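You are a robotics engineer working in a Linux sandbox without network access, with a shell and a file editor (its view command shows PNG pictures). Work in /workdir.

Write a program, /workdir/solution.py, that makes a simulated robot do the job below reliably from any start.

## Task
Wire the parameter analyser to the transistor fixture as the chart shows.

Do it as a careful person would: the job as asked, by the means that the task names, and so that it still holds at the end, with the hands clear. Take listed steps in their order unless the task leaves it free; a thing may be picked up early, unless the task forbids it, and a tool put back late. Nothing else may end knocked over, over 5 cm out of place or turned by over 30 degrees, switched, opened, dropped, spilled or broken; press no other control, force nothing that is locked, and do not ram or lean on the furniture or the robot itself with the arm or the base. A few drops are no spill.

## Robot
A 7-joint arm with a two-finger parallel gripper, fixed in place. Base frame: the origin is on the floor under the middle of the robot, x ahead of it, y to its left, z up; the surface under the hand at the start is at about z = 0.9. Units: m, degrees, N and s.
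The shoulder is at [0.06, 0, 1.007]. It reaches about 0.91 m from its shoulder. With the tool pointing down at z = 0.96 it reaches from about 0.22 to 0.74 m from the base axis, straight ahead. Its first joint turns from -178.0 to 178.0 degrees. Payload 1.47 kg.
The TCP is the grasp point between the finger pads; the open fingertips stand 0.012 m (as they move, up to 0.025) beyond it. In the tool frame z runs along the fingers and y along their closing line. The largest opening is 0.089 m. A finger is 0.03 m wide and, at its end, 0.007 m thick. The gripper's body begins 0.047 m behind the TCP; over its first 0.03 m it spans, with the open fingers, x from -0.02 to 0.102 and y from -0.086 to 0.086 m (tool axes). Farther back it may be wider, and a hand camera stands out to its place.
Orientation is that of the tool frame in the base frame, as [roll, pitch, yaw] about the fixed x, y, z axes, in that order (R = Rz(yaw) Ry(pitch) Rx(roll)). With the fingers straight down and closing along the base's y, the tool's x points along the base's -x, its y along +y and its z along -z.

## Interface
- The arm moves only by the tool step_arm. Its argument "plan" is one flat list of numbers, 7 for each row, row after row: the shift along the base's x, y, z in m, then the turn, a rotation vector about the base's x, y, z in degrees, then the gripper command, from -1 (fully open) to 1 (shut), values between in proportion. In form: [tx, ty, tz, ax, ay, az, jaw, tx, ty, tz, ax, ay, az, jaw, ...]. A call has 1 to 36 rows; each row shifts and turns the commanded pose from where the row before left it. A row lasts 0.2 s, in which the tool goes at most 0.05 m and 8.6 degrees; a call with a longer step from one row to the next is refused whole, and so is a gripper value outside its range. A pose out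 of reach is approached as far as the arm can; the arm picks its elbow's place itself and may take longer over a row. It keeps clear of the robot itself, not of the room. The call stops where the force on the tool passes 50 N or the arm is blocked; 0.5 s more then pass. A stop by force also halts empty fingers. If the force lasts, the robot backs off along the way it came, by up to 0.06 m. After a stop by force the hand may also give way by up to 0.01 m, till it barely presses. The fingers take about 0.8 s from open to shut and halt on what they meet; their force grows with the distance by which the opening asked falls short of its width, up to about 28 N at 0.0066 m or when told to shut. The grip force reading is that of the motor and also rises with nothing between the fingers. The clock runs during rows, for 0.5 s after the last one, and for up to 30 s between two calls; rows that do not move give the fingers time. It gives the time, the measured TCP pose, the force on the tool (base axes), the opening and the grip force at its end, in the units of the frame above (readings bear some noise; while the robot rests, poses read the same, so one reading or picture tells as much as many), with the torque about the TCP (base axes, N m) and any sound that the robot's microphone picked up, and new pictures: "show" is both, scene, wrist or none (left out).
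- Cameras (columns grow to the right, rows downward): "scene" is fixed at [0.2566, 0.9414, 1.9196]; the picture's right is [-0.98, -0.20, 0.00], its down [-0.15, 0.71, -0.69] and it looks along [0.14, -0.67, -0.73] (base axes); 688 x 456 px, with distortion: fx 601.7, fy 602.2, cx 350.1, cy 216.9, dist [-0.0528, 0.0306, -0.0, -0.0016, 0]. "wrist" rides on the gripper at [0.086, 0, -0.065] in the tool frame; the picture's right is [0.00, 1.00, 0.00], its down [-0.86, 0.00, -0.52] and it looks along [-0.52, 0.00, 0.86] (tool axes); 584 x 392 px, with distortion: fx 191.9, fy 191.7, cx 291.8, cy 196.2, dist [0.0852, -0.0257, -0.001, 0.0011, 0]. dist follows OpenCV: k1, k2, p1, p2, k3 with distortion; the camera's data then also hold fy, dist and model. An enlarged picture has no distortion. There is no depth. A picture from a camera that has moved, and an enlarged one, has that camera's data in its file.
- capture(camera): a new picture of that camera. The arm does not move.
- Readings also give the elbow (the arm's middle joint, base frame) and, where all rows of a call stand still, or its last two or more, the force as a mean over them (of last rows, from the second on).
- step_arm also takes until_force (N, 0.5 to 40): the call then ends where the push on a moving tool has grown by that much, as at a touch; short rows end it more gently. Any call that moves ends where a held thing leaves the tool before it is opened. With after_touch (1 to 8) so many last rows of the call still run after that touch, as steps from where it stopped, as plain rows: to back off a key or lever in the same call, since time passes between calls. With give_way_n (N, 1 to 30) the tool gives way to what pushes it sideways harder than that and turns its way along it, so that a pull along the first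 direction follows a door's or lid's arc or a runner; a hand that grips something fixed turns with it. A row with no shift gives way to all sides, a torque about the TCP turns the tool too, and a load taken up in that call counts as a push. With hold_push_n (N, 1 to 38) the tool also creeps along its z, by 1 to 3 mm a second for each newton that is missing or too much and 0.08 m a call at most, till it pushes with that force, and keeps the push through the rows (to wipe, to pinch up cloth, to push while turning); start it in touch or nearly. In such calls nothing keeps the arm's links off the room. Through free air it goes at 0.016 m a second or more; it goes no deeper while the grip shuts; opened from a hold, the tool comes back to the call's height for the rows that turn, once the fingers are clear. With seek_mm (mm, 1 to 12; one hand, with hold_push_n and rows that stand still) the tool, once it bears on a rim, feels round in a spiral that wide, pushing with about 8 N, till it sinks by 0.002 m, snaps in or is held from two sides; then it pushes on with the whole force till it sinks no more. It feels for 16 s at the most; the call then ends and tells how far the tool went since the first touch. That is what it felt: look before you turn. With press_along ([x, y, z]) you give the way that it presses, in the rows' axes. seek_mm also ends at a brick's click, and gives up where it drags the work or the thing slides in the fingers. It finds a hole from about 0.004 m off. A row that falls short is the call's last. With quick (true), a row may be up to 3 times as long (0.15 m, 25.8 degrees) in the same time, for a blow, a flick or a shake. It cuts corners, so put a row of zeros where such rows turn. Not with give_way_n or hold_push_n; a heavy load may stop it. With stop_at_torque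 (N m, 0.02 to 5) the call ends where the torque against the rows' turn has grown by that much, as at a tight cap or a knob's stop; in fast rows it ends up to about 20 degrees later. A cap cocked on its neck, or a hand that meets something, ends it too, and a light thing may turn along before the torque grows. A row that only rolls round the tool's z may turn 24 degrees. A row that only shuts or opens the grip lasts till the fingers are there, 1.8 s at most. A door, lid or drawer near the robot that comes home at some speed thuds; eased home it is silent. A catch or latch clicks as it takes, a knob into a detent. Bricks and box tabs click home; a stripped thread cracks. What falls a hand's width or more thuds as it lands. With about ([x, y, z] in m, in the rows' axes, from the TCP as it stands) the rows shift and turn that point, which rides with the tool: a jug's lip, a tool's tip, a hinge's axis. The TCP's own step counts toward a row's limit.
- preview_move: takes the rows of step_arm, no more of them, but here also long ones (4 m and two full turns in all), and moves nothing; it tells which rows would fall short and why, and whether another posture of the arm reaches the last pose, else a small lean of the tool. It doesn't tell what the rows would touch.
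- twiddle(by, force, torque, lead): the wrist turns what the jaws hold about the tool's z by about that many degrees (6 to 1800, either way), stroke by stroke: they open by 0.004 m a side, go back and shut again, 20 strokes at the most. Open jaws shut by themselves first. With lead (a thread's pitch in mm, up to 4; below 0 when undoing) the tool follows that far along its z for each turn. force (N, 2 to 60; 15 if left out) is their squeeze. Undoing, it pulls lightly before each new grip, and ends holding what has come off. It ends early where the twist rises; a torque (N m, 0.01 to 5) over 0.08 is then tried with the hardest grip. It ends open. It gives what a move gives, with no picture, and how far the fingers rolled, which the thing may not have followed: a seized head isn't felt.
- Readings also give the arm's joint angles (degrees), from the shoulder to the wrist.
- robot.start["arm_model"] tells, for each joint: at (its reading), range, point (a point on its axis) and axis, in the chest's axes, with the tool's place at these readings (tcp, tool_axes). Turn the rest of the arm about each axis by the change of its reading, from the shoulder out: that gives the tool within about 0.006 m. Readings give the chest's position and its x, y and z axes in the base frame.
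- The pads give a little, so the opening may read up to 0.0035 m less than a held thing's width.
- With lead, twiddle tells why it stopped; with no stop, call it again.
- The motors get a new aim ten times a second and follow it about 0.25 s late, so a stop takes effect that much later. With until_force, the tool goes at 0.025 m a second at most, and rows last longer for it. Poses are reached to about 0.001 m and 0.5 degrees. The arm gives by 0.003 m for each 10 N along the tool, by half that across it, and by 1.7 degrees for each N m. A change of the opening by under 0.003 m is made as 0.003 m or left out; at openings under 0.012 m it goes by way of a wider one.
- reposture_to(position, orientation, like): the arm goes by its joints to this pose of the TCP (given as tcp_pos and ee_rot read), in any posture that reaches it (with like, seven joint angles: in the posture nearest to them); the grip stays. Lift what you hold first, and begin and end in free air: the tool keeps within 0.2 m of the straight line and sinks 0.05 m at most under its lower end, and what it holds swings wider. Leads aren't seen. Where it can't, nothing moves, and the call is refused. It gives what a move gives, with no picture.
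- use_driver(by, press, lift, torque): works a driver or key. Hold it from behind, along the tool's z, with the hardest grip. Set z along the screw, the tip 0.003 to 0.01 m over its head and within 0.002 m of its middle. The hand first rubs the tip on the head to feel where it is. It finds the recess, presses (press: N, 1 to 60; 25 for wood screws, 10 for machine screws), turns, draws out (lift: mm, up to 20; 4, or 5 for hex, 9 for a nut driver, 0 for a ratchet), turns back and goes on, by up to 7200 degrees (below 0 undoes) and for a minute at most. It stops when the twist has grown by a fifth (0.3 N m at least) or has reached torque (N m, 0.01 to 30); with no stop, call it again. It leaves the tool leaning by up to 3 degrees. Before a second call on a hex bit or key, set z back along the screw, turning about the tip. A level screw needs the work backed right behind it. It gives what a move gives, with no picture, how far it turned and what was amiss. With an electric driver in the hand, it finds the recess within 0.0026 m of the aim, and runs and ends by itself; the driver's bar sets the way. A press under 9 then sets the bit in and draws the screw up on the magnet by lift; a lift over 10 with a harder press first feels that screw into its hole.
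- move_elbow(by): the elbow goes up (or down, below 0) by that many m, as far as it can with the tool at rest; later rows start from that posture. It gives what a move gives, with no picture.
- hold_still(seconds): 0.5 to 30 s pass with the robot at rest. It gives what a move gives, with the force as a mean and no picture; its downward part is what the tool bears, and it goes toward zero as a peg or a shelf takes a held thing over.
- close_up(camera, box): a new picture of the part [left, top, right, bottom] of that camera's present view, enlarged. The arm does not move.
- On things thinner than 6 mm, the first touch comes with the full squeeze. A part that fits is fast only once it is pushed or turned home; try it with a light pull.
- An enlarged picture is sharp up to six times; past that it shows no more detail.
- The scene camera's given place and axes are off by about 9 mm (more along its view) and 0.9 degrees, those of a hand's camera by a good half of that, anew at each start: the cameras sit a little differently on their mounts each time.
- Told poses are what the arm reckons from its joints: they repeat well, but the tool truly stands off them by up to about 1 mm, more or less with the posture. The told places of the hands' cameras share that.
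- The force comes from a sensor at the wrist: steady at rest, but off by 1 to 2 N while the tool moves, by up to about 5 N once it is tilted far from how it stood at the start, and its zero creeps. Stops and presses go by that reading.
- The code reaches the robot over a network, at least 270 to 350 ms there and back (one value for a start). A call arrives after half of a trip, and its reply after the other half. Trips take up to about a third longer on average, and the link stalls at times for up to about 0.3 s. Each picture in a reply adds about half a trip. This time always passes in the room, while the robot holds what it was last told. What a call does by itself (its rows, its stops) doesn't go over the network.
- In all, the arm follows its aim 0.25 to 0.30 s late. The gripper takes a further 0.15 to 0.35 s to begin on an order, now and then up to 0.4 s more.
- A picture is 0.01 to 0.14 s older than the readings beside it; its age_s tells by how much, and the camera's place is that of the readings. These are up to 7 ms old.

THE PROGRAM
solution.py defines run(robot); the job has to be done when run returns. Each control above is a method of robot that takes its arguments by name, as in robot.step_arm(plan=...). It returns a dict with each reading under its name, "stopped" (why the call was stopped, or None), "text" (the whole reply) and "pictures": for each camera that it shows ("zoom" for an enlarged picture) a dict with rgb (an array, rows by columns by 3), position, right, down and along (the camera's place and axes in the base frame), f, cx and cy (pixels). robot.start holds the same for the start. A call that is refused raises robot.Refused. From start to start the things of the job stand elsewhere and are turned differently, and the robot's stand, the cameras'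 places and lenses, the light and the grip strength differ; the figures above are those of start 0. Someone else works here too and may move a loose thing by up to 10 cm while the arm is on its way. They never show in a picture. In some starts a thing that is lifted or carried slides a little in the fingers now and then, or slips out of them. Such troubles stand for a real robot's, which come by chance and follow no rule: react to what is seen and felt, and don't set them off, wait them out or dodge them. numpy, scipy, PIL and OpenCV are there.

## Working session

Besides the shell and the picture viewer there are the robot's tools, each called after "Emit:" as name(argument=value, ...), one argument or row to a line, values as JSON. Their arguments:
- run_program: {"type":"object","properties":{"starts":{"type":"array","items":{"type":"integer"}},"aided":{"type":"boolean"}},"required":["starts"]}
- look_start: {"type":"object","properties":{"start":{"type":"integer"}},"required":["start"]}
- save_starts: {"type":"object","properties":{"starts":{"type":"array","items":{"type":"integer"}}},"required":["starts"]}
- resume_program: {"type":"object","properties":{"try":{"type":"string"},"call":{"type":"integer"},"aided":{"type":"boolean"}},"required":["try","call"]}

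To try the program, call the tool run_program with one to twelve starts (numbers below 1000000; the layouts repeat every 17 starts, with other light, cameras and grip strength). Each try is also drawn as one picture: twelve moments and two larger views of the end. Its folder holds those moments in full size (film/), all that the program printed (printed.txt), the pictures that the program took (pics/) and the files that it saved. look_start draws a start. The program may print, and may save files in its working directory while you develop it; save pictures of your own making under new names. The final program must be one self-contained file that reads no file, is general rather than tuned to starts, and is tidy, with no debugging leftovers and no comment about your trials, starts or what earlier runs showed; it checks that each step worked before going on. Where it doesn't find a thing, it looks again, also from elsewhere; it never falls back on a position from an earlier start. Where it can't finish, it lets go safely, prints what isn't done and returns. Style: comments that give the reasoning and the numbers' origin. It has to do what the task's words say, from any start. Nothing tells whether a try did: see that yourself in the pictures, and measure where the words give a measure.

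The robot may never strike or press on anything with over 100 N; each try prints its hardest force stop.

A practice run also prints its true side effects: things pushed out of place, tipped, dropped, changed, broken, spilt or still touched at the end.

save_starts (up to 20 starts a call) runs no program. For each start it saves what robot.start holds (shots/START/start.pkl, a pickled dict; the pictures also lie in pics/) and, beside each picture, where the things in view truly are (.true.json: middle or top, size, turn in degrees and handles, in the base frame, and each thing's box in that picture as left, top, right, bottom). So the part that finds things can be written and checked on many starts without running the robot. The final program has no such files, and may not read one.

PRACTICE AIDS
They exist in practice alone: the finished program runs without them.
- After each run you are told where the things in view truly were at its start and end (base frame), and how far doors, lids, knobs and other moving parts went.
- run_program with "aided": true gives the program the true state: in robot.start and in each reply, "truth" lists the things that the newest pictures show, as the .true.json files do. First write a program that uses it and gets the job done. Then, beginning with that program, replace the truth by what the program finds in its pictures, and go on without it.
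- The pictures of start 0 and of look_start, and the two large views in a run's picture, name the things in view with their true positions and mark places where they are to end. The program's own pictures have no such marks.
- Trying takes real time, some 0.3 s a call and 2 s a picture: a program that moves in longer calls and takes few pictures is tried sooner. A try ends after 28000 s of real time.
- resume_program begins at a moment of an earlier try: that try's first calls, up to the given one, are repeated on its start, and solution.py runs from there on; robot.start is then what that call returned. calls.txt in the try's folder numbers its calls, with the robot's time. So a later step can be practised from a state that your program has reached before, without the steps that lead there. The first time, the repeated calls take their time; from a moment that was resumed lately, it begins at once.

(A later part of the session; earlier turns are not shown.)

```bash
cd /workdir && cat src/b_arm.py src/j_main.py src/dev.py e_main.py e_res.py; cat sm.py
```

```text
# ---------------------------------------------------------------- the arm

class Arm:
    """Moves the tool through absolute poses; keeps the commanded pose, which the rows shift."""

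    def __init__(self, robot):
        self.robot = robot
        self.reply = robot.start
        self.lens = robot.start["pictures"]["wrist"]
        self.mount = np.zeros(6)
        self.opening = robot.start["gripper_width"]
        self.heard = ""
        self.take_reading()

    def take_reading(self, view=None):
        """Go on from where the tool is. The readings' noise is about 1 mm at the fingertips,
        so before fine work this is done with a picture, whose pose has none."""
        self.place, self.axes = (view.tcp, view.tool_axes) if view else (self.tcp, self.tool_axes)

    @property
    def tcp(self):
        return np.array(self.reply["tcp_pos"])

    @property
    def tool_axes(self):
        return Rotation.from_euler("xyz", self.reply["ee_rot"], degrees=True).as_matrix()

    @property
    def force(self):
        return np.array(self.reply["wrist_force"])

    @property
    def width(self):
        return self.reply["gripper_width"]

    @property
    def joints(self):
        return np.array(self.reply["joint angles"])

    def send(self, rows, **options):
        """Run rows of (shift, turn); True if they all ran."""
        jaw = float(np.clip(1 - 2 * self.opening / MAX_OPENING, -1, 1))
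        for first in range(0, len(rows), 36):
            part = rows[first:first + 36]
            plan = [float(number) for row in part for number in (*row, jaw)]
            self.reply = self.robot.step_arm(plan=plan, **options)
            self.heard += str(self.reply.get("heard") or "")
            for row in part:
                self.place = self.place + row[:3]
                self.axes = Rotation.from_rotvec(row[3:], degrees=True).as_matrix() @ self.axes
            # Rows that fall short are not reported as a stop, but leave the tool elsewhere too.
            if self.reply["stopped"] or "out of reach" in self.reply["text"] or np.linalg.norm(self.tcp - self.place) > 0.04:
                self.take_reading()
                return False
        return True

    def move(self, *poses, step=0.04, **options):
        """Go straight from pose to pose (place, axes); True if nothing stopped the arm."""
        rows, place, axes = [], self.place, self.axes
        for next_place, next_axes in poses:
            shift = next_place - place
            rotation = Rotation.from_matrix(next_axes @ axes.T).as_rotvec(degrees=True)
            count = int(np.ceil(max(np.linalg.norm(shift) / step, np.linalg.norm(rotation) / 8, 1)))
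            rows += [np.r_[shift, rotation] / count] * count
            place, axes = next_place, next_axes
        return self.send(rows, **options)

    def shift(self, by, **options):
        return self.move((self.place + by, self.axes), **options)

    def grip(self, opening, **options):
        self.opening = opening
        self.send([np.zeros(6)], **options)

    def reposture(self, place, axes, joints):
        """Go by the joints, which also undoes any twisted posture; True if the arm could."""
        angles = Rotation.from_matrix(axes).as_euler("xyz", degrees=True)
        try:
            self.reply = self.robot.reposture_to(position=[float(v) for v in place],
                                                 orientation=[float(v) for v in angles],
                                                 like=[float(v) for v in joints])
        except self.robot.Refused:
            return False
        self.take_reading()
        return not self.reply["stopped"]

    def look(self):
        return View(self.robot.capture(camera="wrist")["pictures"]["wrist"], self.mount)

    def expected_view(self):
        """The hand camera as it stands now, for aiming a close-up."""
        right, down, along = (self.tool_axes @ CAMERA_AXES).T
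        place = self.tcp + self.tool_axes @ CAMERA_PLACE
        return View(dict(self.lens, position=place, right=right, down=down, along=along), self.mount)

    def look_at(self, points):
        """A close-up that holds these points, at most six times enlarged (no sharper beyond)."""
        pixels = self.expected_view().project(np.reshape(points, (-1, 3)))
        size = np.array(self.lens["rgb"].shape[1::-1], float)
        low, high = np.clip(pixels.min(0), 0, size), np.clip(pixels.max(0), 0, size)
        half = size / 2 * max(((high - low) / size).max(), 1 / 6)
        middle = np.clip((low + high) / 2, half, size - half)
        box = [int(round(v)) for v in (*(middle - half), *(middle + half))]
        return View(self.robot.close_up(camera="wrist", box=box)["pictures"]["zoom"], self.mount)


def camera_pose(place, azimuth, tilt):
    """The tool pose that puts the hand camera here, looking tilt degrees from straight down."""
    axes = lean(azimuth, tilt + CAMERA_SQUINT)
    return place - axes @ CAMERA_PLACE, axes


def hand_blocks(opening):
    """The hand as blocks (x, y and z ranges in the tool frame), measured from pictures of it."""
    w = opening / 2
    finger = [(-0.016, 0.016, w, w + 0.007, -0.021, 0.024),
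              (-0.008, 0.008, w, w + 0.014, -0.021, 0.013),
              (-0.014, 0.014, w, w + 0.018, -0.030, -0.016),
              (-0.007, 0.007, w, w + 0.035, -0.046, -0.028),
              (-0.008, 0.008, w, w + 0.053, -0.068, -0.042)]
    body = [(-0.025, 0.025, -0.053, 0.053, -0.080, -0.047),
            (-0.038, 0.038, -0.053, 0.053, -0.155, -0.080),
            (-0.058, -0.035, -0.013, 0.013, -0.126, -0.086),
            (0.020, 0.102, -0.020, 0.020, -0.095, -0.050),
            (-0.050, 0.050, -0.050, 0.050, -0.300, -0.155)]
    return finger + [(x0, x1, -y1, -y0, z0, z1) for x0, x1, y0, y1, z0, z1 in finger] + body


def block_points(block, spacing):
    spans = [np.linspace(low, high, int((high - low) / spacing) + 2) for low, high in np.reshape(block, (3, 2))]
    return np.stack(np.meshgrid(*spans), -1).reshape(-1, 3)


# The camera mast on the robot's own stand, and how far the elbow's middle must keep from it.
MAST, MAST_CLEARANCE = np.array([-0.095, 0.16]), 0.125


class Chain:
    """The arm's joints, to foresee the postures that a path will bring."""

    def __init__(self, start):
        model = start["arm_model"]
        chest, chest_axes = np.array(start["chest position"]), np.array(start["chest axes"]).T
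        self.zero, self.limits = np.array(model["at"]), np.array(model["range"])
        self.points = chest + np.array(model["point"]) @ chest_axes.T
        self.directions = np.array(model["axis"]) @ chest_axes.T
        self.tcp = chest + chest_axes @ model["tcp"]
        self.axes = chest_axes @ np.array(model["tool_axes"]).T

    def forward(self, joints):
        turns = Rotation.from_rotvec(self.directions * (joints - self.zero)[:, None], degrees=True).as_matrix()
        rotation, shift, points, directions = np.eye(3), np.zeros(3), [], []
        for point, direction, own in zip(self.points, self.directions, turns):
            points.append(rotation @ point + shift)
            directions.append(rotation @ direction)
            rotation = rotation @ own
            shift = points[-1] - rotation @ point
        return rotation @ self.tcp + shift, rotation @ self.axes, np.array(points), np.array(directions)

    def reach(self, joints, place, axes):
        """The joints for a pose by the least motion, which is how the arm chooses too; or None."""
        for _ in range(25):
            tcp, tool, points, directions = self.forward(joints)
            error = np.r_[place - tcp, Rotation.from_matrix(axes @ tool.T).as_rotvec()]
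            if np.abs(error).max() < 0.001:
                return joints
            jacobian = np.vstack([np.cross(directions, tcp - points).T, directions.T])
            change = jacobian.T @ np.linalg.solve(jacobian @ jacobian.T + 1e-4 * np.eye(6), error)
            joints = joints + np.degrees(change) * min(1.0, 0.3 / np.abs(change).max())
        return None

    def strain(self, joints, poses, floor):
        """How awkward the way through these poses is: under 1 it is safe, and 0 is easy."""
        worst = 0.0
        for pose in poses:
            for station in stations(self.forward(joints)[:2], pose, 14, 0.06):
                joints = self.reach(joints, *station)
                if joints is None:
                    return np.inf
                elbow = self.forward(joints)[2][2:4]
                margin = np.minimum(joints - self.limits[:, 0], self.limits[:, 1] - joints).min()
                worst = max(worst, 1 - (margin - 6) / 24, 1 - (elbow[:, 2].min() - floor - 0.17) / 0.1,
                            1 - (np.linalg.norm(elbow[:, :2] - MAST, axis=1).min() - MAST_CLEARANCE) / 0.05)
        return worst

    def best_posture(self, poses, floor):
        """The strain and the joints of the best elbow swing to begin these poses with."""
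        place, axes = poses[0]
        bearing = azimuth_of(place)
        roll = wrap(bearing - azimuth_of(axes[:, 0]))
        best = (np.inf, None)
        for swing in (0, 25, -25, 50, -50, 80, -80):
            joints = self.reach(np.array([bearing + swing, -30, -swing, 100, 0, 80, roll]), place, axes)
            if joints is not None:
                strain = self.strain(joints, poses, floor) + abs(swing) / 500
                if strain < best[0]:
                    best = (strain, joints)
            if best[0] < 0.25:
                break
        return best


# ---------------------------------------------------------------- the job

def wire_as_charted(worker):
    """Do the job; gives the connections (colour, box, socket) that are still open."""
    worker.survey()
    chart = read_chart(worker)
    log('CHART', chart)
    ends = [(colour, box, index) for colour, *sockets in chart for box, index in zip(worker.boxes, sockets)]
    on_top = worker.layering()
    worker.free_leads(ends)
    for _ in range(3):
        worker.wire(worker.in_order(ends, on_top))
        worker.overlook()
        for box in worker.boxes:
            for index in worker.inspect(box):
                del box.plugged[index]
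        still_open = [(colour, box, index) for colour, box, index in ends if index not in box.plugged]
        if not still_open:
            break
    return still_open


def run(robot):
    worker = Freer(Arm(robot))
    try:
        missing = [f"the {colour} lead is not in the {box.name}'s socket {index + 1} from the left"
                   for colour, box, index in wire_as_charted(worker)]
    except (Trouble, robot.Refused) as trouble:
        missing = [f"the wiring is unfinished, because {trouble}"]
    worker.withdraw()
    worker.go_over()
    print("Not done: " + "; ".join(missing) if missing else "All seven leads are wired as the chart shows.")


# ---- dev only
_LOG = open('log.txt', 'w')
def log(*a):
    print(*a, file=_LOG, flush=True)
_CALLS = [0]
class _Proxy:
    def __init__(s, robot): s.r = robot; s.start = robot.start; s.Refused = robot.Refused
    def __getattr__(s, name):
        f = getattr(s.r, name)
        def call(**kw):
            _CALLS[0] += 1
            try: r = f(**kw)
            except s.r.Refused as e:
                log('   .', _CALLS[0], name, 'REFUSED', e); raise
            if 'tcp_pos' in r and name not in ('capture', 'close_up'):
                extra=[l for l in r['text'].split('\n') if l.split(':')[0] not in ('t','tcp_pos','ee_rot','wrist_force','moment','gripper_width','grip_force','joint angles','elbow','chest position','chest axes','mean force') and 'joints allow' not in l and not l.startswith('stopped') and 'picture' not in l]
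                log('   .', _CALLS[0], name[:4], r['t'], r['tcp_pos'], 'F', r['wrist_force'], 'w', r['gripper_width'], 'q', [int(v) for v in r['joint angles']], (r['stopped'] or '')[:60], *extra, '[pic]' if r.get('pictures') else '')
            else: log('   .', _CALLS[0], name, kw.get('camera'))
            return r
        return call
np.set_printoptions(precision=4, suppress=True, linewidth=200)
def scene_zoom(w, point, half=150):
    v = View(w.arm.robot.start['pictures']['scene']); u = v.project(point); H, W = v.rgb.shape[:2]; hv = half * H / W
    x = np.clip(u[0], half, W - half); y = np.clip(u[1], hv, H - hv)
    w.arm.robot.close_up(camera='scene', box=[int(x - half), int(y - hv), int(x + half), int(y + hv)])
import traceback
_run=run
_CAP=2400
class _Stop(BaseException): pass
_send=Arm.send
def _capped(self,rows,**o):
    if self.reply['t']>_CAP: raise _Stop()
    return _send(self,rows,**o)
Arm.send=_capped
def run(robot):
    try: _run(_Proxy(robot))
    except _Stop: print('CAP')
    except Exception: log(traceback.format_exc()); print('EXC')
import re,ast,glob,json,pickle,traceback,os
from PIL import Image
def restore(robot):
    "rebuild the worker at the resumed moment, from the log of the try whose call matches"
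    key=None
    for d in sorted(glob.glob('/workdir/runs/03[4-9]_start*')+glob.glob('/workdir/runs/0[4-9]?_start*')):
        t=open(d+'/log.txt').read() if os.path.exists(d+'/log.txt') else 'RESUMED'
        if 'RESUMED' in t: continue
        for m in re.finditer(r'\w{4} ([\d.]+) (\[[^\]]*\]) F',t):
            if abs(float(m.group(1))-robot.start['t'])<0.25 and np.linalg.norm(np.array(ast.literal_eval(m.group(2)))-robot.start['tcp_pos'])<0.003: key=m.group(0)
        if key: break
    else: raise Exception('no match')
    t=open(d+'/log.txt').read(); t=t[:t.index(key)]
    log('RESUMED',d,key)
    st=pickle.load(open('/workdir/shots/0/start.pkl','rb'))
    p=_Proxy(robot); p.start=dict(robot.start); p.start.setdefault('arm_model',st['arm_model'])
    p.start['pictures']=dict(wrist=robot.capture(camera='wrist')['pictures']['wrist'])
    w=Freer(Arm(p)); w.arm.mount=np.array(ast.literal_eval(re.search(r'mount (\[.*\])',t).group(1)))
    m=re.search(r'boxes (\[\[.*\]\]) table (\S+) az (\S+)',t); b=ast.literal_eval(m.group(1)); w.table=float(m.group(2)); w.azimuth=float(m.group(3))
    w.boxes=[Box('analyser',.07,b[0]),Box('fixture',.055,b[1])]
    fs=sorted(glob.glob(d+'/pics/*zoom.png'),key=lambda f:int(os.path.basename(f).split('_')[0]))
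    for box,f in zip(w.boxes,(fs[0],fs[3])):
        pic={k:(np.array(v) if isinstance(v,list) else v) for k,v in json.load(open(f[:-4]+'.json')).items()}; pic['rgb']=np.array(Image.open(f).convert('RGB'))
        box.portrait=View(pic,w.arm.mount).sample(box.top_grid(box.pose,0.0,PORTRAIT_CELL))[0]
    by={x.name:x for x in w.boxes}; cur=None
    for l in t.split('\n'):
        s=l.split()
        if l.startswith('measured'): by[s[1]].pose=np.array([float(v) for v in re.search(r'\[(.*)\]',l).group(1).split()])
        if l.startswith('=====') and s[1]!='slide': cur=s[1:]
        if l.startswith('push seated'): by[cur[1]].plugged[int(cur[2])]=cur[0]
    log('mount',w.arm.mount.tolist()); log('boxes',[x.pose.tolist() for x in w.boxes],'table',w.table,'az',w.azimuth); log([x.plugged for x in w.boxes])
    a,f=w.boxes
    ends=[e for c,i,j in (('red',0,2),('orange',1,0),('blue',2,3),('green',3,1),('yellow',4,5),('black',5,6),('white',6,4)) for e in ((c,a,i),(c,f,j))]
    return w,ends
class _Stop(BaseException): pass
_send=Arm.send; _CAP=[1e9]
def _capped(self,rows,**o):
    if self.reply['t']>_CAP[0]: raise _Stop()
    return _send(self,rows,**o)
Arm.send=_capped
def run(robot):
    try:
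        w,ends=restore(robot); _CAP[0]=robot.start['t']+_SPAN; experiment(w,ends)
    except _Stop: print('CAP')
    except Exception: log(traceback.format_exc()); print('EXC')
import sys,re,glob
run=int(sys.argv[1]); starts=sys.argv[2:] or sorted([d.split('start')[1] for d in glob.glob(f'/workdir/runs/{run:03d}_start*')],key=int)
SH={'the fingers did not get hold of the lead':'nohold','the lead slipped out':'SLIP','the arm was stopped':'STOPPED'}
for s in starts:
    n=0; out=[]; cur=None
    for l in open(f'/workdir/runs/{run:03d}_start{s}/log.txt'):
        w=l.split()
        if not w: continue
        if w[0]=='.': 
            n=int(w[1])
            if 'pop' in l: out.append(f'POP@{n}')
            if 'thud' in l: out.append(f'THUD@{n}')
            continue
        if w[0]=='=====':
            key=(w[1][:3]+w[2][0].upper()+w[3]) if w[1]!='slide' else 'slide'
            out.append(f'| {key}@{n}' if key!=cur else f',{n}'); cur=key
        elif w[0]=='TROUBLE':
            t=' '.join(w[1:]); out.append(SH.get(t,t.replace('the plug did not go into the ','').replace('analyser: ','').replace('fixture: ','')[:30]))
        elif w[0]=='relocate': out.append('reloc')
        elif w[0]=='swept': out.append('W')
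        elif w[0]=='caught': out.append('CAUGHT')
        elif w[0]=='cord': out.append('cord')
        elif w[0]=='push' and w[1]!='seated': out.append(w[1][0])
        elif w[0]=='measured': 
            v=re.findall(r'-?\d+\.\d*',l); out.append(f'M{w[1][0]}({float(v[0]):.3f},{float(v[1]):.3f},{float(v[3]):.0f})')
        elif w[0]=='stands' and out and out[-1]!='INSPECT': out.append('INSPECT'); cur=None
    t=' '.join(out).replace(' ,',',')
    t=re.sub(r'(\| \w+@\d+ )+(?=\||INSPECT)',lambda m:'|'+'.'*m.group(0).count('|')+' ',t)
    print(s,':',t[:int(1500)],'\n')
```

```bash
cd /workdir && cat src/f_handle.py
```

```text
# ---------------------------------------------------------------- handling leads on the table

# The hand takes a lying plug leaning this far toward its pin. Turned by a right angle, it then
# leans 40 degrees the other way with the pin down, and the cord leaves freely beside the fingers.
PICK_TILT = 50
# The finger corner that is lowest in that lean, and the place along the plug where it goes.
FINGER_CORNER, CORNER_ALONG = np.array([-0.015, 0.0, 0.024]), -0.010
# What the opening reads with a plug gripped squarely, with one gripped anyhow, and with a cord.
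SQUARE_HOLD, ANY_HOLD, CORD_HOLD = (0.0115, 0.0142), (0.010, 0.03), (0.0012, 0.0045)
# A free lead drags with under 1 N and the reading strays by 2 N; a box turns from 6 N on.
MOST_PULL = 4.5
# On a cord, a box's corner mostly gives way at 20 to 25 N; only where it doesn't is it pushed harder.
NUDGE_LIMITS = (28, 30, 32, 34, 36)
# A box has to end within 5 cm of its place, and one push shifts its middle by up to 15 mm.
MOST_SHIFT = 0.027
# A plug nearer than this to the line of the boxes' faces may have its cord under their edge.
TUCKED = 0.04
# How far a plug can lie from the socket of its other end with some slack left in the 0.6 m cord.
TETHER = 0.48


class Grasp:
    """A way to take what lies at a point of the table: the hand leans by tilt toward the azimuth,
    is rolled about that direction, and sets its lowest corner down this far along from the point."""

    def __init__(self, point, azimuth, tilt=PICK_TILT, roll=0, opening=0.022, along=CORNER_ALONG):
        self.point, self.azimuth, self.tilt, self.roll = point, azimuth, tilt, roll
        self.opening, self.along = opening, along

    def pose(self, height=0.0, point=None, swing=0.0):
        """The tool's pose at this height over the grasp, or over another point and swung round."""
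        way = heading(self.azimuth + swing)
        axes = turn(way, self.roll) @ lean(self.azimuth + swing, self.tilt)
        # Rolled, one finger's outer edge meets the table first.
        height += (self.opening / 2 + 0.007) * abs(np.sin(np.radians(self.roll)))
        return (self.point if point is None else point) + self.along * way + UP * height - axes @ FINGER_CORNER, axes

    def meets(self, points, margin=0.0015):
        """Which of these points lie in the fingers or between them."""
        place, axes = self.pose()
        x, y, z = np.abs((points - place) @ axes[:, 0]), np.abs((points - place) @ axes[:, 1]), (points - place) @ axes[:, 2]
        return np.any([(x < wide + margin) & (y < outer + margin) & (z < end + margin)
                       for _, wide, _, outer, _, end in hand_blocks(self.opening)[:2]], axis=0)


class Handler(Bench):
    """Finds leads on the table, takes them up and lays them down. side is +1 for left, -1 for right."""

    def __init__(self, arm):
        super().__init__(arm)
        self.map = None
        # What the last close look showed of the other leads: their plugs, and points of their cords.
        self.plugs_near, self.cords_near = [], np.zeros((0, 3))
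        self.tried_places, self.failed_grasps, self.false_plugs = [], [], []
        # Where a lead last slipped out, and whether one has lately caught on something.
        self.lost_at, self.snagged = arm.tcp, False

    def on_table(self, point):
        return np.r_[point[:2], self.table]

    def room(self, points):
        """Level distance from the nearer box."""
        return np.min([box.outside(points) for box in self.boxes], axis=0)

    def in_front(self, points):
        """Distance in front of the line of the nearer box's face."""
        analyser, fixture = self.boxes
        return -BOX_FRONT - np.where(analyser.outside(points) < fixture.outside(points),
                                     analyser.local(points)[..., 0], fixture.local(points)[..., 0])

    def beyond(self, points):
        """Distance outward from the boxes' outer sides, below 0 within their span."""
        analyser, fixture = self.boxes
        return np.maximum(analyser.local(points)[..., 1], -fixture.local(points)[..., 1]) - BOX_HALF_WIDTH

    def seated_ends(self, colour):
        return [(box, index) for box in self.boxes for index, plugged in box.plugged.items() if plugged == colour]

    def tries(self, point, within=0.015):
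        """How often a lead has been taken at this point; if it lies there still, another way is due."""
        return sum(np.linalg.norm((point - place)[:2]) < within for place in self.tried_places)

    def clearance(self, pose, opening):
        """How far the hand in this pose keeps from the boxes and the plugs that stand in them."""
        points = pose[0] + np.vstack([block_points(block, 0.01) for block in hand_blocks(opening)]) @ pose[1].T
        gaps = []
        for box in self.boxes:
            over = box.local(points)[:, 2]
            gaps.append(np.maximum(box.outside(points), over).min())
            for index in box.plugged:
                aside = np.linalg.norm((points - box.socket(index))[:, :2], axis=1)
                gaps.append(np.maximum(aside - 0.009, over - STANDING_HEIGHT).min())
        return min(gaps)

    def can_go(self, *poses):
        return self.chain.strain(self.arm.joints, poses, self.table) < 1

    def stage(self, *poses):
        """Take, high over the bench, the posture from which these poses go best; True if there is one."""
        start = self.high_pose(azimuth_of(poses[0][1][:, 0]))
        strain, joints = self.chain.best_posture([start, *poses], self.table)
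        log('strain', strain)
        return strain < 1 and self.arm.reposture(*start, joints)

    def withdraw(self):
        """Let go and lift the hand clear of everything."""
        arm = self.arm
        if arm.opening == 0.0:
            arm.grip(arm.width + 0.011)
        arm.shift(UP * max(self.table + 0.24 - arm.place[2], 0.0))

    def persist(self, step, attempts):
        """Repeat a step until it goes through; True if it did."""
        for _ in range(attempts):
            try:
                step()
                return True
            except Trouble as trouble:
                log('TROUBLE', trouble)
                self.withdraw()
        return False

    # -------- looking

    def overlook(self, aside=0.0):
        """From above: check the boxes, and map the table with a sharper picture of each half."""
        self.arm.opening = 0.012
        self.go_over()
        self.arm.move(self.high_pose(self.azimuth, aside))
        view = self.arm.look()
        if self.follow_boxes(view):
            self.arm.move(self.high_pose(self.azimuth, aside))
            view = self.arm.look()
        level = UP * (self.table + PLUG_WIDTH / 2)
        halves = [self.arm.look_at([self.ahead * ahead + self.left * left * side + level
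                                    for ahead in (0.26, 0.68) for left in (-0.03, 0.57)]) for side in (1, -1)]
        self.map = Patch([view, *halves], level_grid(self.ahead * 0.5 + level, self.azimuth, 0.32, 0.62, 0.0015), self.hidden)

    def mapped_plugs(self, colour):
        """What the map shows of this colour's plugs in front of the boxes or beside them, best first."""
        # A stretch of cord scores about 0.5, tape on the floor up to 0.65, and a plug over 0.7.
        least = np.where(self.map.on_bench(0.01), 0.5, 0.68)
        return [plug for plug in find_plugs(self.map, colour, 0.002, 0.5)
                if plug.score > self.map.at(least, plug.centre) and self.room(plug.centre) < 0.45
                and self.in_front(plug.centre) > -(BOX_FRONT + BOX_BACK) * (self.beyond(plug.centre) > 0)]

    def look_down(self, point, azimuth, half, then=()):
        """The table round a point from close above, in a posture that suits the poses to come; or None."""
        point = self.on_table(point) + UP * 0.008
        for toward, tilt, after in ((azimuth, 0, then), (azimuth, 0, ()), (self.azimuth, 0, ()), (self.azimuth, 25, ())):
            # The fingertips show just below the picture's middle, so the aim is a little short.
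            aim = point - 0.012 * heading(toward)
            pose = camera_pose(aim - max(0.21, 2.2 * half) * lean(toward, tilt)[:, 2], toward, tilt)
            if self.clearance(pose, 0.012) > 0.015 and self.stage(pose, *after) and self.arm.move(pose):
                grid = level_grid(point, toward, half, 1.45 * half, half / 120)
                view = self.arm.look_at(grid[::len(grid) - 1, ::grid.shape[1] - 1])
                self.arm.take_reading(view)
                return Patch([view], grid, self.hidden)
        return None

    def plugs_in(self, patch, colour):
        """The plugs of this colour in a close look; black and white ones must show their pin."""
        plugs = [plug for plug in find_plugs(patch, colour, 0.0007, 0.6 if colour in HUES else 0.5)
                 if colour in HUES or patch.shows_pin(plug)]
        # A plug's relief and cord, with their shadow, can pass for a second plug that points backward.
        return [plug for rank, plug in enumerate(plugs)
                if all(np.linalg.norm(plug.centre - better.point(-0.03)) > 0.025 for better in plugs[:rank])]

    def is_tucked(self, plug):
        return self.in_front(plug.centre) < TUCKED and self.tries(plug.centre) < 3

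    def locate(self, colour, side, then):
        """A lying plug of this colour, seen from close by, or None. A tucked one comes first, since
        pulling at its other end would jam it against a box; then the one on this side."""
        def merit(plug):
            doubts = sum(other.colour == colour and np.linalg.norm(other.centre - plug.centre) < 0.02 for other in self.false_plugs)
            return (min(plug.score, 0.75) + 0.15 * side * (plug.centre @ self.left) + 0.2 * self.is_tucked(plug) * (plug.score > 0.6)
                    + 0.3 * self.map.at(bench, plug.centre) - 0.15 * doubts)

        for aside in (0.0, 0.2 * side, -0.2 * side):
            self.overlook(aside)
            bench = self.map.on_bench(0.0)
            plugs = self.mapped_plugs(colour)
            log('rough', [(p.centre, round(p.azimuth, 1), round(p.score, 2)) for p in plugs[:4]])
            for rough in sorted(plugs, key=merit, reverse=True)[:3]:
                patch = self.look_down(rough.centre, rough.azimuth, 0.06, then(rough))
                found = [plug for plug in (self.plugs_in(patch, colour) if patch else [])
                         if np.linalg.norm(plug.centre - rough.centre) < 0.035]
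                log('close', [(p.centre, round(p.azimuth, 1), round(p.score, 2)) for p in found[:2]])
                if found:
                    self.plugs_near = [plug for other in COLOURS for plug in self.plugs_in(patch, other)
                                       if np.linalg.norm(plug.centre - found[0].centre) > 0.008]
                    self.cords_near = patch.foreign(colour)
                    log('others', [(p.colour, p.centre, round(p.azimuth, 1), round(p.score, 2)) for p in self.plugs_near])
                    return found[0]
                self.false_plugs.append(rough)
                self.withdraw()
        return None

    # -------- taking

    def promising(self, grasp):
        """Whether the hand has room for a grasp, and none like it has failed."""
        tops = [np.c_[plug.top()[:, :2], np.minimum(plug.top()[:, 2], self.table + PLUG_WIDTH)] for plug in self.plugs_near]
        return (self.clearance(grasp.pose(), grasp.opening) > 0.005 and not any(grasp.meets(top).any() for top in tops)
                and not any(np.linalg.norm(grasp.point - other.point) < 0.005 and abs(wrap(grasp.azimuth - other.azimuth)) < 15
                            for other in self.failed_grasps))

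    def crowding(self, grasp):
        """About how many millimetres of other leads' cords lie under the fingertips or between them."""
        points = self.cords_near * [1, 1, 0] + UP * (self.table + CORD_WIDTH)
        return len(np.unique(np.rint(points[grasp.meets(points)] * 1000), axis=0)) / (CORD_WIDTH * 1000)

    def plug_grasps(self, plug, firm):
        """Grasps of a plug, best first. One that lies skew to the fingers squares itself as they shut.
        A firm grasp is good for plugging in; the others hold less, but do to move the plug."""
        def awkwardness(choice):
            flip, tilt, roll, skew = choice
            # Rolled far, one finger only catches the plug's upper edge.
            return flip / 180 + abs(tilt - PICK_TILT) / 60 + (roll / 7) ** 2 + abs(skew) / 10

        choices = (product([0], [PICK_TILT], [0], range(-30, 31, 10)) if firm
                   else product((0, 180), (60, PICK_TILT, 30, 15, 0), (0, 10, -10, 15, -15, 20, -20), range(-40, 41, 10)))
        for flip, tilt, roll, skew in sorted(choices, key=awkwardness):
            for opening in (0.022, 0.019):
                yield Grasp(self.on_table(plug.centre), plug.azimuth + flip + skew, tilt, roll, opening + 0.0004 * abs(skew))

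    def cord_grasp(self, colour, near, apart=0.0):
        """A pinch of this colour's cord as near to a point as there is room, but this far from it; or None."""
        self.go_over()
        patch = self.look_down(near, self.azimuth, 0.11)
        if not patch:
            return None
        self.plugs_near, self.cords_near = [], patch.foreign(colour)
        choices = []
        for point, azimuth in list(zip(*find_cord(patch, colour)))[::6]:
            distance = np.linalg.norm((point - near)[:2])
            for flip in (0, 180) if distance > apart and self.room(point) > 0.02 else ():
                grasp = Grasp(self.on_table(point), azimuth + flip, 0, 0, 0.013, FINGER_CORNER[0])
                # Another cord under the fingertips would hold them off the table.
                choices.append((distance + 0.01 * min(self.crowding(grasp), 12) + 0.1 * self.tries(point)
                                + abs(wrap(grasp.azimuth - self.azimuth)) * 1e-4, grasp))
        for cost, grasp in sorted(choices, key=lambda choice: choice[0]):
            if self.promising(grasp) and self.can_go(grasp.pose(0.07), grasp.pose()):
                log('cord grasp', grasp.point, grasp.azimuth, 'cost', cost, len(choices))
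                return grasp
        return None

    def take(self, grasp, hold, flatten=False):
        """Feel for the table, shut the fingers and check the opening; gives the view at that moment."""
        arm = self.arm
        log('take', grasp.point, 'az', round(grasp.azimuth), 'tilt', grasp.tilt, 'roll', grasp.roll, 'open', grasp.opening, 'crowding', round(self.crowding(grasp), 1))
        self.tried_places.append(grasp.point)
        arm.opening = grasp.opening
        if arm.move(grasp.pose(0.07), grasp.pose(0.022)):
            arm.move(grasp.pose(-0.005), step=0.003, until_force=3)
        landed = (arm.tcp - grasp.pose()[0])[2]
        log('landed', round(landed * 1000, 1))
        # On a neighbouring cord the fingers still reach the plug; on a plug they don't.
        if landed < 0.007:
            # A cord that lies close beside the plug would come along, so the fingers shut above it.
            low = landed < 0.003 and hold is not CORD_HOLD
            raised = low and (flatten or self.crowding(grasp) > 3)
            arm.shift(UP * (0.0007 + CORD_WIDTH * raised))
            arm.grip(0.0, show="wrist")
            if arm.width > hold[1] and low and not raised:
                arm.grip(grasp.opening)
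                arm.shift(UP * CORD_WIDTH)
                arm.grip(0.0, show="wrist")
            log('width', arm.width)
            if hold[0] < arm.width < hold[1]:
                if flatten:
                    # A plug that stands nose-down on its bent cord turns flat between the pads.
                    before = arm.tcp
                    arm.shift(-UP * 0.008, step=0.001, until_force=14, show="wrist")
                    log('flattened', ((before - arm.tcp)[2] * 1000).round(1), arm.force)
                view = View(arm.reply["pictures"]["wrist"], arm.mount)
                if flatten:
                    arm.shift(UP * 0.004)
                return view
        self.failed_grasps.append(grasp)
        raise Trouble("the fingers did not get hold of the lead")

    def carry(self, *poses, step=0.025, **options):
        """Move with a lead in the fingers; True if nothing stopped the arm."""
        arrived = self.arm.move(*poses, step=step, **options)
        if self.arm.width < CORD_HOLD[0]:
            self.lost_at = self.arm.tcp
            raise Trouble("the lead slipped out")
        return arrived

    def draw(self, *poses):
        """Carry a lead that may catch on something; False if it did, and then the pull is eased."""
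        arm, start = self.arm, self.arm.place
        for pose in poses:
            # The force reading strays by up to 5 N as the hand turns, so a wide turn takes several calls.
            for station in stations((arm.place, arm.axes), pose, 24):
                if not self.carry(station, step=0.02, until_force=MOST_PULL):
                    log('caught', arm.force, arm.tcp)
                    self.snagged, back = True, (start - arm.place) * [1, 1, 0]
                    arm.shift(back * 0.01 / max(np.linalg.norm(back), 0.01))
                    return False
        return True

    def lay_down(self, grasp, point, swing=0.0):
        """Set the held lead down at a point, or short of it where its cord comes taut."""
        self.draw(grasp.pose(0.03, point, swing))
        self.arm.shift(UP * (grasp.pose(-0.003)[0] - self.arm.place)[2], step=0.004, until_force=2.5)
        self.withdraw()

    # -------- making room

    def free_place(self, plug, azimuth):
        """The least cluttered place nearby for a plug that is to lie at this azimuth."""
        grid, cell = self.map.grid, self.map.cell
        down, right = cell * np.mgrid[-30:31, -30:31]
        c, s = np.cos(np.radians(azimuth - self.map.azimuth)), np.sin(np.radians(azimuth - self.map.azimuth))
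        window = np.float32((np.abs(down * c + right * s) < 0.035) & (np.abs(down * s - right * c) < 0.02))
        cover = np.maximum(self.map.anything(), 0.3 * ~self.map.seen)
        clutter = cv2.filter2D(np.float32(cover), -1, window / window.sum())
        way = (grid - plug.centre) * [1, 1, 0]
        distance = np.linalg.norm(way, axis=-1)
        # The hand needs 9 cm in front of the boxes.
        allowed = self.map.on_bench(0.06) & (distance > 0.04) & (self.in_front(grid) > 0.09) & (self.in_front(grid) < 0.24)
        allowed &= self.beyond(grid) < max(self.beyond(plug.centre), 0.04)
        for box, index in self.seated_ends(plug.colour):
            allowed &= np.linalg.norm((grid - box.socket(index))[..., :2], axis=-1) < TETHER
        # The open fingers need 5 cm beside other plugs, and where a grasp has been tried it may fail again.
        taken = [other.centre for colour in COLOURS for other in self.mapped_plugs(colour)[:2]] + self.tried_places[-3:]
        near = np.min([np.linalg.norm((grid - point)[..., :2], axis=-1) for point in [plug.centre, *taken]], axis=0)
        # Pushed backward, the cord would buckle and tip the plug.
        cost = 3 * clutter + distance + 1.5 * np.maximum(-way @ heading(azimuth), 0) + ramp(near, 0.055, 0.03) + 10 * ~allowed
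        return self.on_table(grid[np.unravel_index(np.argmin(cost), cost.shape)])

    def relocate(self, plug):
        """Move a plug to where the hand can take it firmly: by its body, or else by its cord."""
        # It lies best along the bench, pointing away from where the rest of its lead is.
        seated = [box for box, _ in self.seated_ends(plug.colour)]
        side = (1 if seated[0] is self.boxes[1] else -1) if seated else np.sign(wrap(plug.azimuth - self.azimuth))
        error = wrap(self.azimuth + 90 * side - plug.azimuth)
        swing = np.clip(error - np.clip(error, -15, 15), -75, 75)
        place = self.free_place(plug, plug.azimuth + swing)
        log('relocate to', place, 'swing', swing, 'failures', self.tries(plug.centre))
        grasps = filter(self.promising, self.plug_grasps(plug, False))
        for grasp in islice(grasps, 30 if self.tries(plug.centre) % 3 < 2 else 0):
            poses = grasp.pose(0.07), grasp.pose(), grasp.pose(0.03, place, swing)
            if self.can_go(*poses) or self.stage(*poses):
                self.take(grasp, ANY_HOLD)
                break
        else:
            self.withdraw()
            self.tried_places.append(plug.centre)
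            grasp = self.cord_grasp(plug.colour, plug.point(-0.02), 0.035)
            if not grasp:
                self.withdraw()
                return self.haul(plug.colour)
            self.take(grasp, CORD_HOLD)
            # Near its plug the cord is stiff enough to take the plug along.
            place, swing = self.on_table(grasp.point + place - plug.centre), 0.0
        # Straight out from the boxes first, so as not to cut a corner.
        out = grasp.point - self.ahead * max(0.06 - self.in_front(grasp.point), 0.0)
        self.draw(grasp.pose(0.006), grasp.pose(0.02, out), grasp.pose(0.03, place, swing))
        self.lay_down(grasp, place, swing)

    def haul(self, colour):
        """Draw a lead into the open by its cord, when its plug is hidden, lies on a box or hangs off
        the table; False if no place is left at which to try that."""
        anchors = [box.socket(index) for box, index in self.seated_ends(colour)] or [box.centre for box in self.boxes]
        goal = self.on_table(np.mean(anchors, axis=0) - self.ahead * (BOX_FRONT + 0.17))
        points = find_cord(self.map, colour)[0]
        points = points[(self.in_front(points) > 0.05) & (self.map.at(self.map.on_bench(0.04), points) > 0.5)]
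        # What is farthest from the goal is nearest to the loose end. Places that led to nothing are passed over.
        points = [point for point in points if not self.tries(point, 0.05)]
        if not points:
            return False
        self.tried_places.append(max(points, key=lambda point: min(np.linalg.norm(point - goal), TETHER)))
        grasp = self.cord_grasp(colour, self.tried_places[-1])
        if not grasp:
            return False
        self.take(grasp, CORD_HOLD)
        # Held high, the cord draws its plug over whatever else stands on the box.
        self.draw(grasp.pose(0.04), grasp.pose(0.14, (grasp.point + goal) / 2), grasp.pose(0.1, goal))
        self.lay_down(grasp, goal)
        return True

    # -------- a box that stands on a cord

    def front_strip(self, box):
        """The table along a box's face, seen from the front, and how far left each of its columns lies."""
        self.go_over()
        self.face(self.on_table(box.point(-BOX_FRONT, 0.0)), self.azimuth, 25, 0.3)
        grid = level_grid(self.on_table(box.point(-BOX_FRONT - 0.05, 0.0)) + UP * 0.002, box.azimuth, 0.05, BOX_HALF_WIDTH + 0.02, 0.0008)
        view = self.arm.look_at(grid[::len(grid) - 1, ::grid.shape[1] - 1])
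        return Patch([view], grid, lambda view, points: box.outside(points) < 0.001), box.local(grid[0])[:, 1]

    def pinched_side(self, box, colours):
        """The side at which a cord of these colours runs under a box's front edge; 0 if none does."""
        patch, across = self.front_strip(box)
        within = np.abs(across) < BOX_HALF_WIDTH
        for colour in colours:
            found = patch.paint(colour) > 0.5
            touching = (found & (box.outside(patch.grid) < 0.003)).any(axis=0) & within
            if touching.any(): log('touching', box.name, colour, touching.sum() * patch.cell, across[touching][[0, -1]])
            # A cord that only hangs down the face covers less than this.
            if touching.sum() * patch.cell > 0.008:
                # It goes on under the box on the side where it is no longer seen.
                stretches, _ = ndimage.label((touching | ~found.any(axis=0)) & within)
                return np.sign(across[np.isin(stretches, stretches[touching])].mean())
        return 0

    def nudge(self, box, side, limit):
        """Push a corner of a box back by about 2 cm. The fingers slide up its face meanwhile,
        so that their friction takes weight off the cord."""
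        arm, axes = self.arm, lean(box.azimuth, 30)
        tip = axes @ (FINGER_CORNER * [-1, 1, 1])
        start, end = ((box.point(back - BOX_FRONT, side * (BOX_HALF_WIDTH - 0.023)) - UP * below - tip, axes)
                      for back, below in ((-0.008, 0.028), (0.028, 0.008)))
        above = (start[0] + UP * 0.08 - self.ahead * 0.03, axes)
        arm.opening = PLUG_WIDTH
        if not (self.stage(above, start, end) and arm.move(above) and arm.move(start, step=0.01, until_force=4)):
            raise Trouble(f"the face of the {box.name} is out of reach")
        arm.move(end, step=0.0012, until_force=limit)
        log('nudged', side, arm.force, arm.tcp - end[0])
        arm.move(start, above, step=0.02)
        self.overlook()

    def unpinch(self, box, colours):
        """Push a box off any cord of these colours that it stands on, as far as it may leave its place."""
        for limit in NUDGE_LIMITS:
            side = np.linalg.norm(box.centre - box.home) < MOST_SHIFT and self.pinched_side(box, colours)
            log('pinch', side)
            if not (side and self.persist(lambda: self.nudge(box, side, limit), 1)):
                return
```

```bash
cd /workdir && python3 lg.py 44 105 330 360 none calls | cut -c1-220 | head -60; cat e_x.py | tail -20; cat lg.py
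```

```text
339 touch -0.6
358 push stuck 3.2:2(1) 4.6:5(1) 7.9:4(1) 8.2:6(2) 8.6:8(1) 9.1:11(1) 10.1:13(1) 11.2:14(3) R 11.9:13(1) 11.9:17(3) 12.1:18(2) 12.6:21(1)
        if l.startswith('=====') and s[1]!='slide': cur=s[1:]
        if l.startswith('push seated'): by[cur[1]].plugged[int(cur[2])]=cur[0]
    log('mount',w.arm.mount.tolist()); log('boxes',[x.pose.tolist() for x in w.boxes],'table',w.table,'az',w.azimuth); log([x.plugged for x in w.boxes])
    a,f=w.boxes
    ends=[e for c,i,j in (('red',0,2),('orange',1,0),('blue',2,3),('green',3,1),('yellow',4,5),('black',5,6),('white',6,4)) for e in ((c,a,i),(c,f,j))]
    return w,ends
class _Stop(BaseException): pass
_send=Arm.send; _CAP=[1e9]
def _capped(self,rows,**o):
    if self.reply['t']>_CAP[0]: raise _Stop()
    return _send(self,rows,**o)
Arm.send=_capped
def run(robot):
    try:
        w,ends=restore(robot); _CAP[0]=robot.start['t']+_SPAN; experiment(w,ends)
    except _Stop: print('CAP')
    except Exception: log(traceback.format_exc()); print('EXC')
_SPAN=330
def experiment(w,ends):
    w.wire([e for e in ends if e[0]=='yellow']); w.overlook(); log('rough')
import sys,re
run,s=int(sys.argv[1]),sys.argv[2]
a=int(sys.argv[3]) if len(sys.argv)>3 else 0; b=int(sys.argv[4]) if len(sys.argv)>4 else 10**9
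skip=sys.argv[5].split(',') if len(sys.argv)>5 else []
n=0; last=None; rep=[]
for l in open(f'/workdir/runs/{run:03d}_start{s}/log.txt'):
    l=l.rstrip().replace('np.float64','').replace('array','')
    if l.startswith('   .'):
        n=int(l.split()[1])
        if 'calls' in skip and a<=n<=b: print(l[:170])
        continue
    if a<=n<=b and l.split()[0] not in skip and l.split()[0] not in ('strain','mount'):
        print(n,re.sub(r'(\d\.\d{3})\d+',r'\1',re.sub(r' +',' ',l))[:260])
```

```bash
cd /workdir && for c in "44 105 333 341" "44 107 395 403" "44 130 715 723" "41 96 660 668" "41 100 368 376" "41 97 604 612"; do echo "== $c"; python3 lg.py $c calls | cut -c1-150; done
```

```text
== 44 105 333 341
   . 333 step 636.9 [0.5225, -0.1684, 1.0296] F [-1.0, -1.0, -0.2] w 0.0132 q [9, -7, -27, 117, -6, 57, 122]
   . 334 step 639.5 [0.5257, -0.1341, 1.0509] F [-1.5, -1.1, -0.4] w 0.0132 q [10, -16, -28, 125, 5, 48, 127]
   . 335 step 642.0 [0.5298, -0.0995, 1.072] F [-2.5, -1.9, -0.7] w 0.0132 q [12, -24, -28, 135, 19, 34, 131]
   . 336 step 647.7 [0.6502, -0.1012, 1.0718] F [-2.8, -1.5, -0.5] w 0.0132 q [18, 1, -33, 112, 37, 38, 122]
   . 337 step 651.6 [0.6502, -0.1018, 1.0163] F [-2.5, -1.5, -0.4] w 0.0132 q [17, 4, -32, 116, 46, 32, 112]
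   . 338 step 652.7 [0.6689, -0.1021, 1.0111] F [-2.8, -1.5, -0.5] w 0.0132 q [16, 9, -31, 112, 49, 33, 111]
   . 339 step 655.1 [0.6686, -0.1015, 1.0019] F [-2.8, -1.6, 0.4] w 0.0132 q [16, 9, -31, 113, 51, 33, 110] stopped in row 8: the force on the tool ch
339 touch -0.6
   . 340 step 656.4 [0.6686, -0.1013, 1.0083] F [-2.5, -1.7, -0.6] w 0.0132 q [16, 9, -31, 113, 49, 33, 111]
   . 341 step 657.7 [0.6511, -0.1006, 1.0077] F [-2.5, -1.6, -0.4] w 0.0132 q [17, 5, -31, 117, 48, 31, 111]
== 44 107 395 403
   . 395 step 757.0 [0.3962, -0.1928, 1.0206] F [-0.1, 1.0, 0.0] w 0.0133 q [20, -27, -38, 129, -25, 72, 133]
   . 396 step 759.9 [0.4405, -0.1861, 1.0468] F [0.0, 0.4, -0.3] w 0.0133 q [23, -32, -45, 129, -13, 59, 132]
   . 397 step 762.9 [0.4851, -0.1801, 1.0733] F [0.2, 0.0, -0.3] w 0.0133 q [29, -38, -54, 132, -1, 43, 131]
   . 398 step 768.6 [0.6048, -0.1729, 1.0731] F [0.1, 0.2, -0.5] w 0.0133 q [64, -20, -82, 114, 11, 39, 127]
   . 399 step 771.8 [0.6048, -0.173, 1.0174] F [0.1, -0.2, -0.1] w 0.0133 q [71, -22, -90, 120, 12, 31, 123]
   . 400 step 773.0 [0.6228, -0.1721, 1.0121] F [-0.5, -0.1, 0.1] w 0.0133 q [80, -22, -97, 117, 11, 30, 124]
   . 401 step 775.3 [0.6225, -0.1722, 1.0024] F [-0.3, -0.1, 0.6] w 0.0133 q [81, -23, -99, 118, 11, 29, 124] stopped in row 8: the force on the tool 
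401 touch -1.0
   . 402 step 776.6 [0.6231, -0.1719, 1.0082] F [-0.1, 0.1, 0.1] w 0.0133 q [81, -22, -98, 117, 11, 30, 124]
   . 403 step 777.9 [0.6059, -0.1728, 1.0079] F [0.1, 0.0, 0.0] w 0.0133 q [73, -21, -92, 120, 12, 30, 122]
== 44 130 715 723
   . 715 step 1387.8 [0.5232, -0.1601, 1.0312] F [-0.4, -0.2, -0.8] w 0.0132 q [11, -10, -28, 120, -8, 53, 120]
   . 716 step 1391.4 [0.5302, -0.0984, 1.0519] F [-0.6, 0.0, -1.0] w 0.0132 q [12, -18, -26, 128, 3, 45, 131]
   . 717 step 1395.0 [0.5373, -0.0369, 1.0733] F [-0.2, 0.2, -1.3] w 0.0128 q [16, -25, -23, 138, 13, 30, 143]
   . 718 step 1400.7 [0.6574, -0.0393, 1.073] F [-0.8, 0.2, -1.2] w 0.0128 q [22, 0, -30, 114, 31, 32, 132]
   . 719 step 1403.9 [0.6576, -0.0388, 1.0169] F [-0.3, 0.0, -0.6] w 0.0128 q [22, 3, -28, 119, 41, 26, 122]
   . 720 step 1405.0 [0.6752, -0.0398, 1.0124] F [-1.0, -0.1, -1.2] w 0.0128 q [21, 7, -28, 115, 44, 27, 121]
   . 721 step 1407.7 [0.6749, -0.0396, 1.0019] F [-0.8, 0.1, -0.4] w 0.0128 q [21, 8, -27, 115, 46, 26, 119] stopped in row 8: the force on the tool c
721 touch -0.9
   . 722 step 1409.0 [0.6755, -0.0395, 1.0076] F [-0.9, 0.3, -1.1] w 0.0128 q [21, 7, -27, 115, 46, 26, 119]
   . 723 step 1410.4 [0.6604, -0.0374, 1.0076] F [-0.1, 0.2, -1.0] w 0.0128 q [21, 4, -27, 119, 44, 25, 120]
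== 41 96 660 668
   . 660 step 1202.5 [0.5197, -0.1648, 1.031] F [0.4, -0.7, -0.2] w 0.0132 q [11, -10, -28, 120, -7, 54, 116]  stops so far: 2, the hardest at 50 N
   . 661 step 1205.8 [0.5257, -0.1048, 1.0521] F [0.2, -0.5, -0.5] w 0.0132 q [12, -18, -27, 127, 5, 46, 126]  stops so far: 2, the hardest at 50 N
   . 662 step 1209.2 [0.5311, -0.0445, 1.0731] F [0.5, -0.5, -0.3] w 0.0132 q [16, -26, -25, 137, 16, 32, 136]  stops so far: 2, the hardest at 50 N
   . 663 step 1214.8 [0.6512, -0.0394, 1.0733] F [0.1, -0.2, -0.2] w 0.0132 q [22, -1, -30, 114, 33, 34, 127]  stops so far: 2, the hardest at 50 N
   . 664 step 1217.8 [0.6506, -0.0403, 1.0172] F [0.5, -0.1, 0.3] w 0.0132 q [22, 2, -30, 119, 43, 29, 117]  stops so far: 2, the hardest at 50 N
   . 665 step 1218.9 [0.6687, -0.0396, 1.0127] F [-0.4, -0.6, 0.1] w 0.0132 q [21, 6, -29, 115, 46, 30, 115]  stops so far: 2, the hardest at 50 N
   . 666 step 1221.2 [0.6683, -0.039, 1.0018] F [0.0, -0.3, 0.9] w 0.0132 q [21, 7, -29, 116, 48, 29, 113] stopped in row 8: the force on the tool cha
666 touch -1.3
   . 667 step 1222.5 [0.6681, -0.0389, 1.0074] F [-0.2, -0.5, 0.1] w 0.0132 q [21, 7, -29, 116, 47, 29, 114]  stops so far: 2, the hardest at 50 N
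   . 668 step 1223.7 [0.6526, -0.0395, 1.0074] F [0.5, -0.4, 0.0] w 0.0132 q [22, 3, -29, 119, 46, 28, 115]  stops so far: 2, the hardest at 50 N
== 41 100 368 376
   . 368 step 717.2 [0.5062, -0.2653, 1.0287] F [-0.5, -1.3, -0.4] w 0.0132 q [8, -3, -38, 114, -1, 54, 106]
   . 369 step 720.9 [0.5168, -0.2004, 1.0501] F [-0.6, -1.1, -0.4] w 0.0132 q [9, -13, -35, 122, 8, 48, 117]
   . 370 step 724.5 [0.5271, -0.1347, 1.0708] F [-0.8, -1.5, -0.7] w 0.0132 q [12, -23, -32, 133, 19, 35, 127]
   . 371 step 730.1 [0.6476, -0.1391, 1.0702] F [-0.7, -1.3, -0.6] w 0.0132 q [18, 3, -38, 110, 39, 40, 118]
   . 372 step 733.2 [0.6469, -0.1393, 1.0145] F [-0.8, -1.0, -0.2] w 0.0132 q [17, 6, -36, 115, 49, 35, 109]
   . 373 step 734.3 [0.6652, -0.1407, 1.0097] F [-1.3, -1.0, -0.7] w 0.0132 q [16, 11, -36, 111, 52, 36, 108]
   . 374 step 736.6 [0.665, -0.1408, 1.0012] F [-1.3, -1.0, 0.3] w 0.0132 q [15, 11, -35, 111, 53, 35, 106] stopped in row 7: the force on the tool ch
374 touch -0.3
   . 375 step 737.8 [0.6648, -0.1403, 1.0065] F [-1.2, -1.0, -0.7] w 0.0132 q [15, 11, -35, 111, 52, 36, 107]
   . 376 step 739.1 [0.65, -0.1378, 1.0067] F [-0.7, -1.2, -0.7] w 0.0127 q [16, 7, -35, 114, 51, 35, 107]
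== 41 97 604 612
   . 604 step 1194.8 [0.4837, -0.0527, 1.0403] F [-0.4, 1.1, -0.5] w 0.0128 q [-5, -21, 1, 131, -5, 55, 127]
   . 605 step 1198.1 [0.484, 0.0017, 1.064] F [-0.8, 1.4, -0.7] w 0.0131 q [-3, -29, 0, 137, 8, 47, 137]
   . 606 step 1201.4 [0.4848, 0.0568, 1.0877] F [-1.1, 1.1, -0.2] w 0.0131 q [0, -36, 4, 145, 22, 34, 149]
   . 607 step 1207.1 [0.6048, 0.0561, 1.0878] F [-1.2, 1.2, -0.3] w 0.0131 q [0, -11, 4, 125, 23, 29, 147]
   . 608 step 1210.3 [0.6049, 0.057, 1.0318] F [-1.0, 1.4, 0.3] w 0.0131 q [1, -8, 3, 131, 29, 20, 140]
   . 609 step 1211.4 [0.6226, 0.0569, 1.0271] F [-2.0, 1.9, 0.5] w 0.0131 q [1, -4, 3, 128, 29, 20, 140]
   . 610 step 1213.9 [0.6224, 0.0571, 1.0171] F [-1.8, 2.1, 0.9] w 0.0131 q [1, -3, 3, 128, 31, 18, 138] stopped in row 8: the force on the tool chang
610 touch -0.4
   . 611 step 1215.2 [0.623, 0.057, 1.0233] F [-2.0, 1.3, 0.2] w 0.0128 q [1, -4, 3, 128, 30, 18, 140]
   . 612 step 1216.5 [0.6049, 0.0577, 1.0225] F [-0.9, 1.4, 0.1] w 0.0128 q [1, -7, 4, 132, 31, 18, 139]
```

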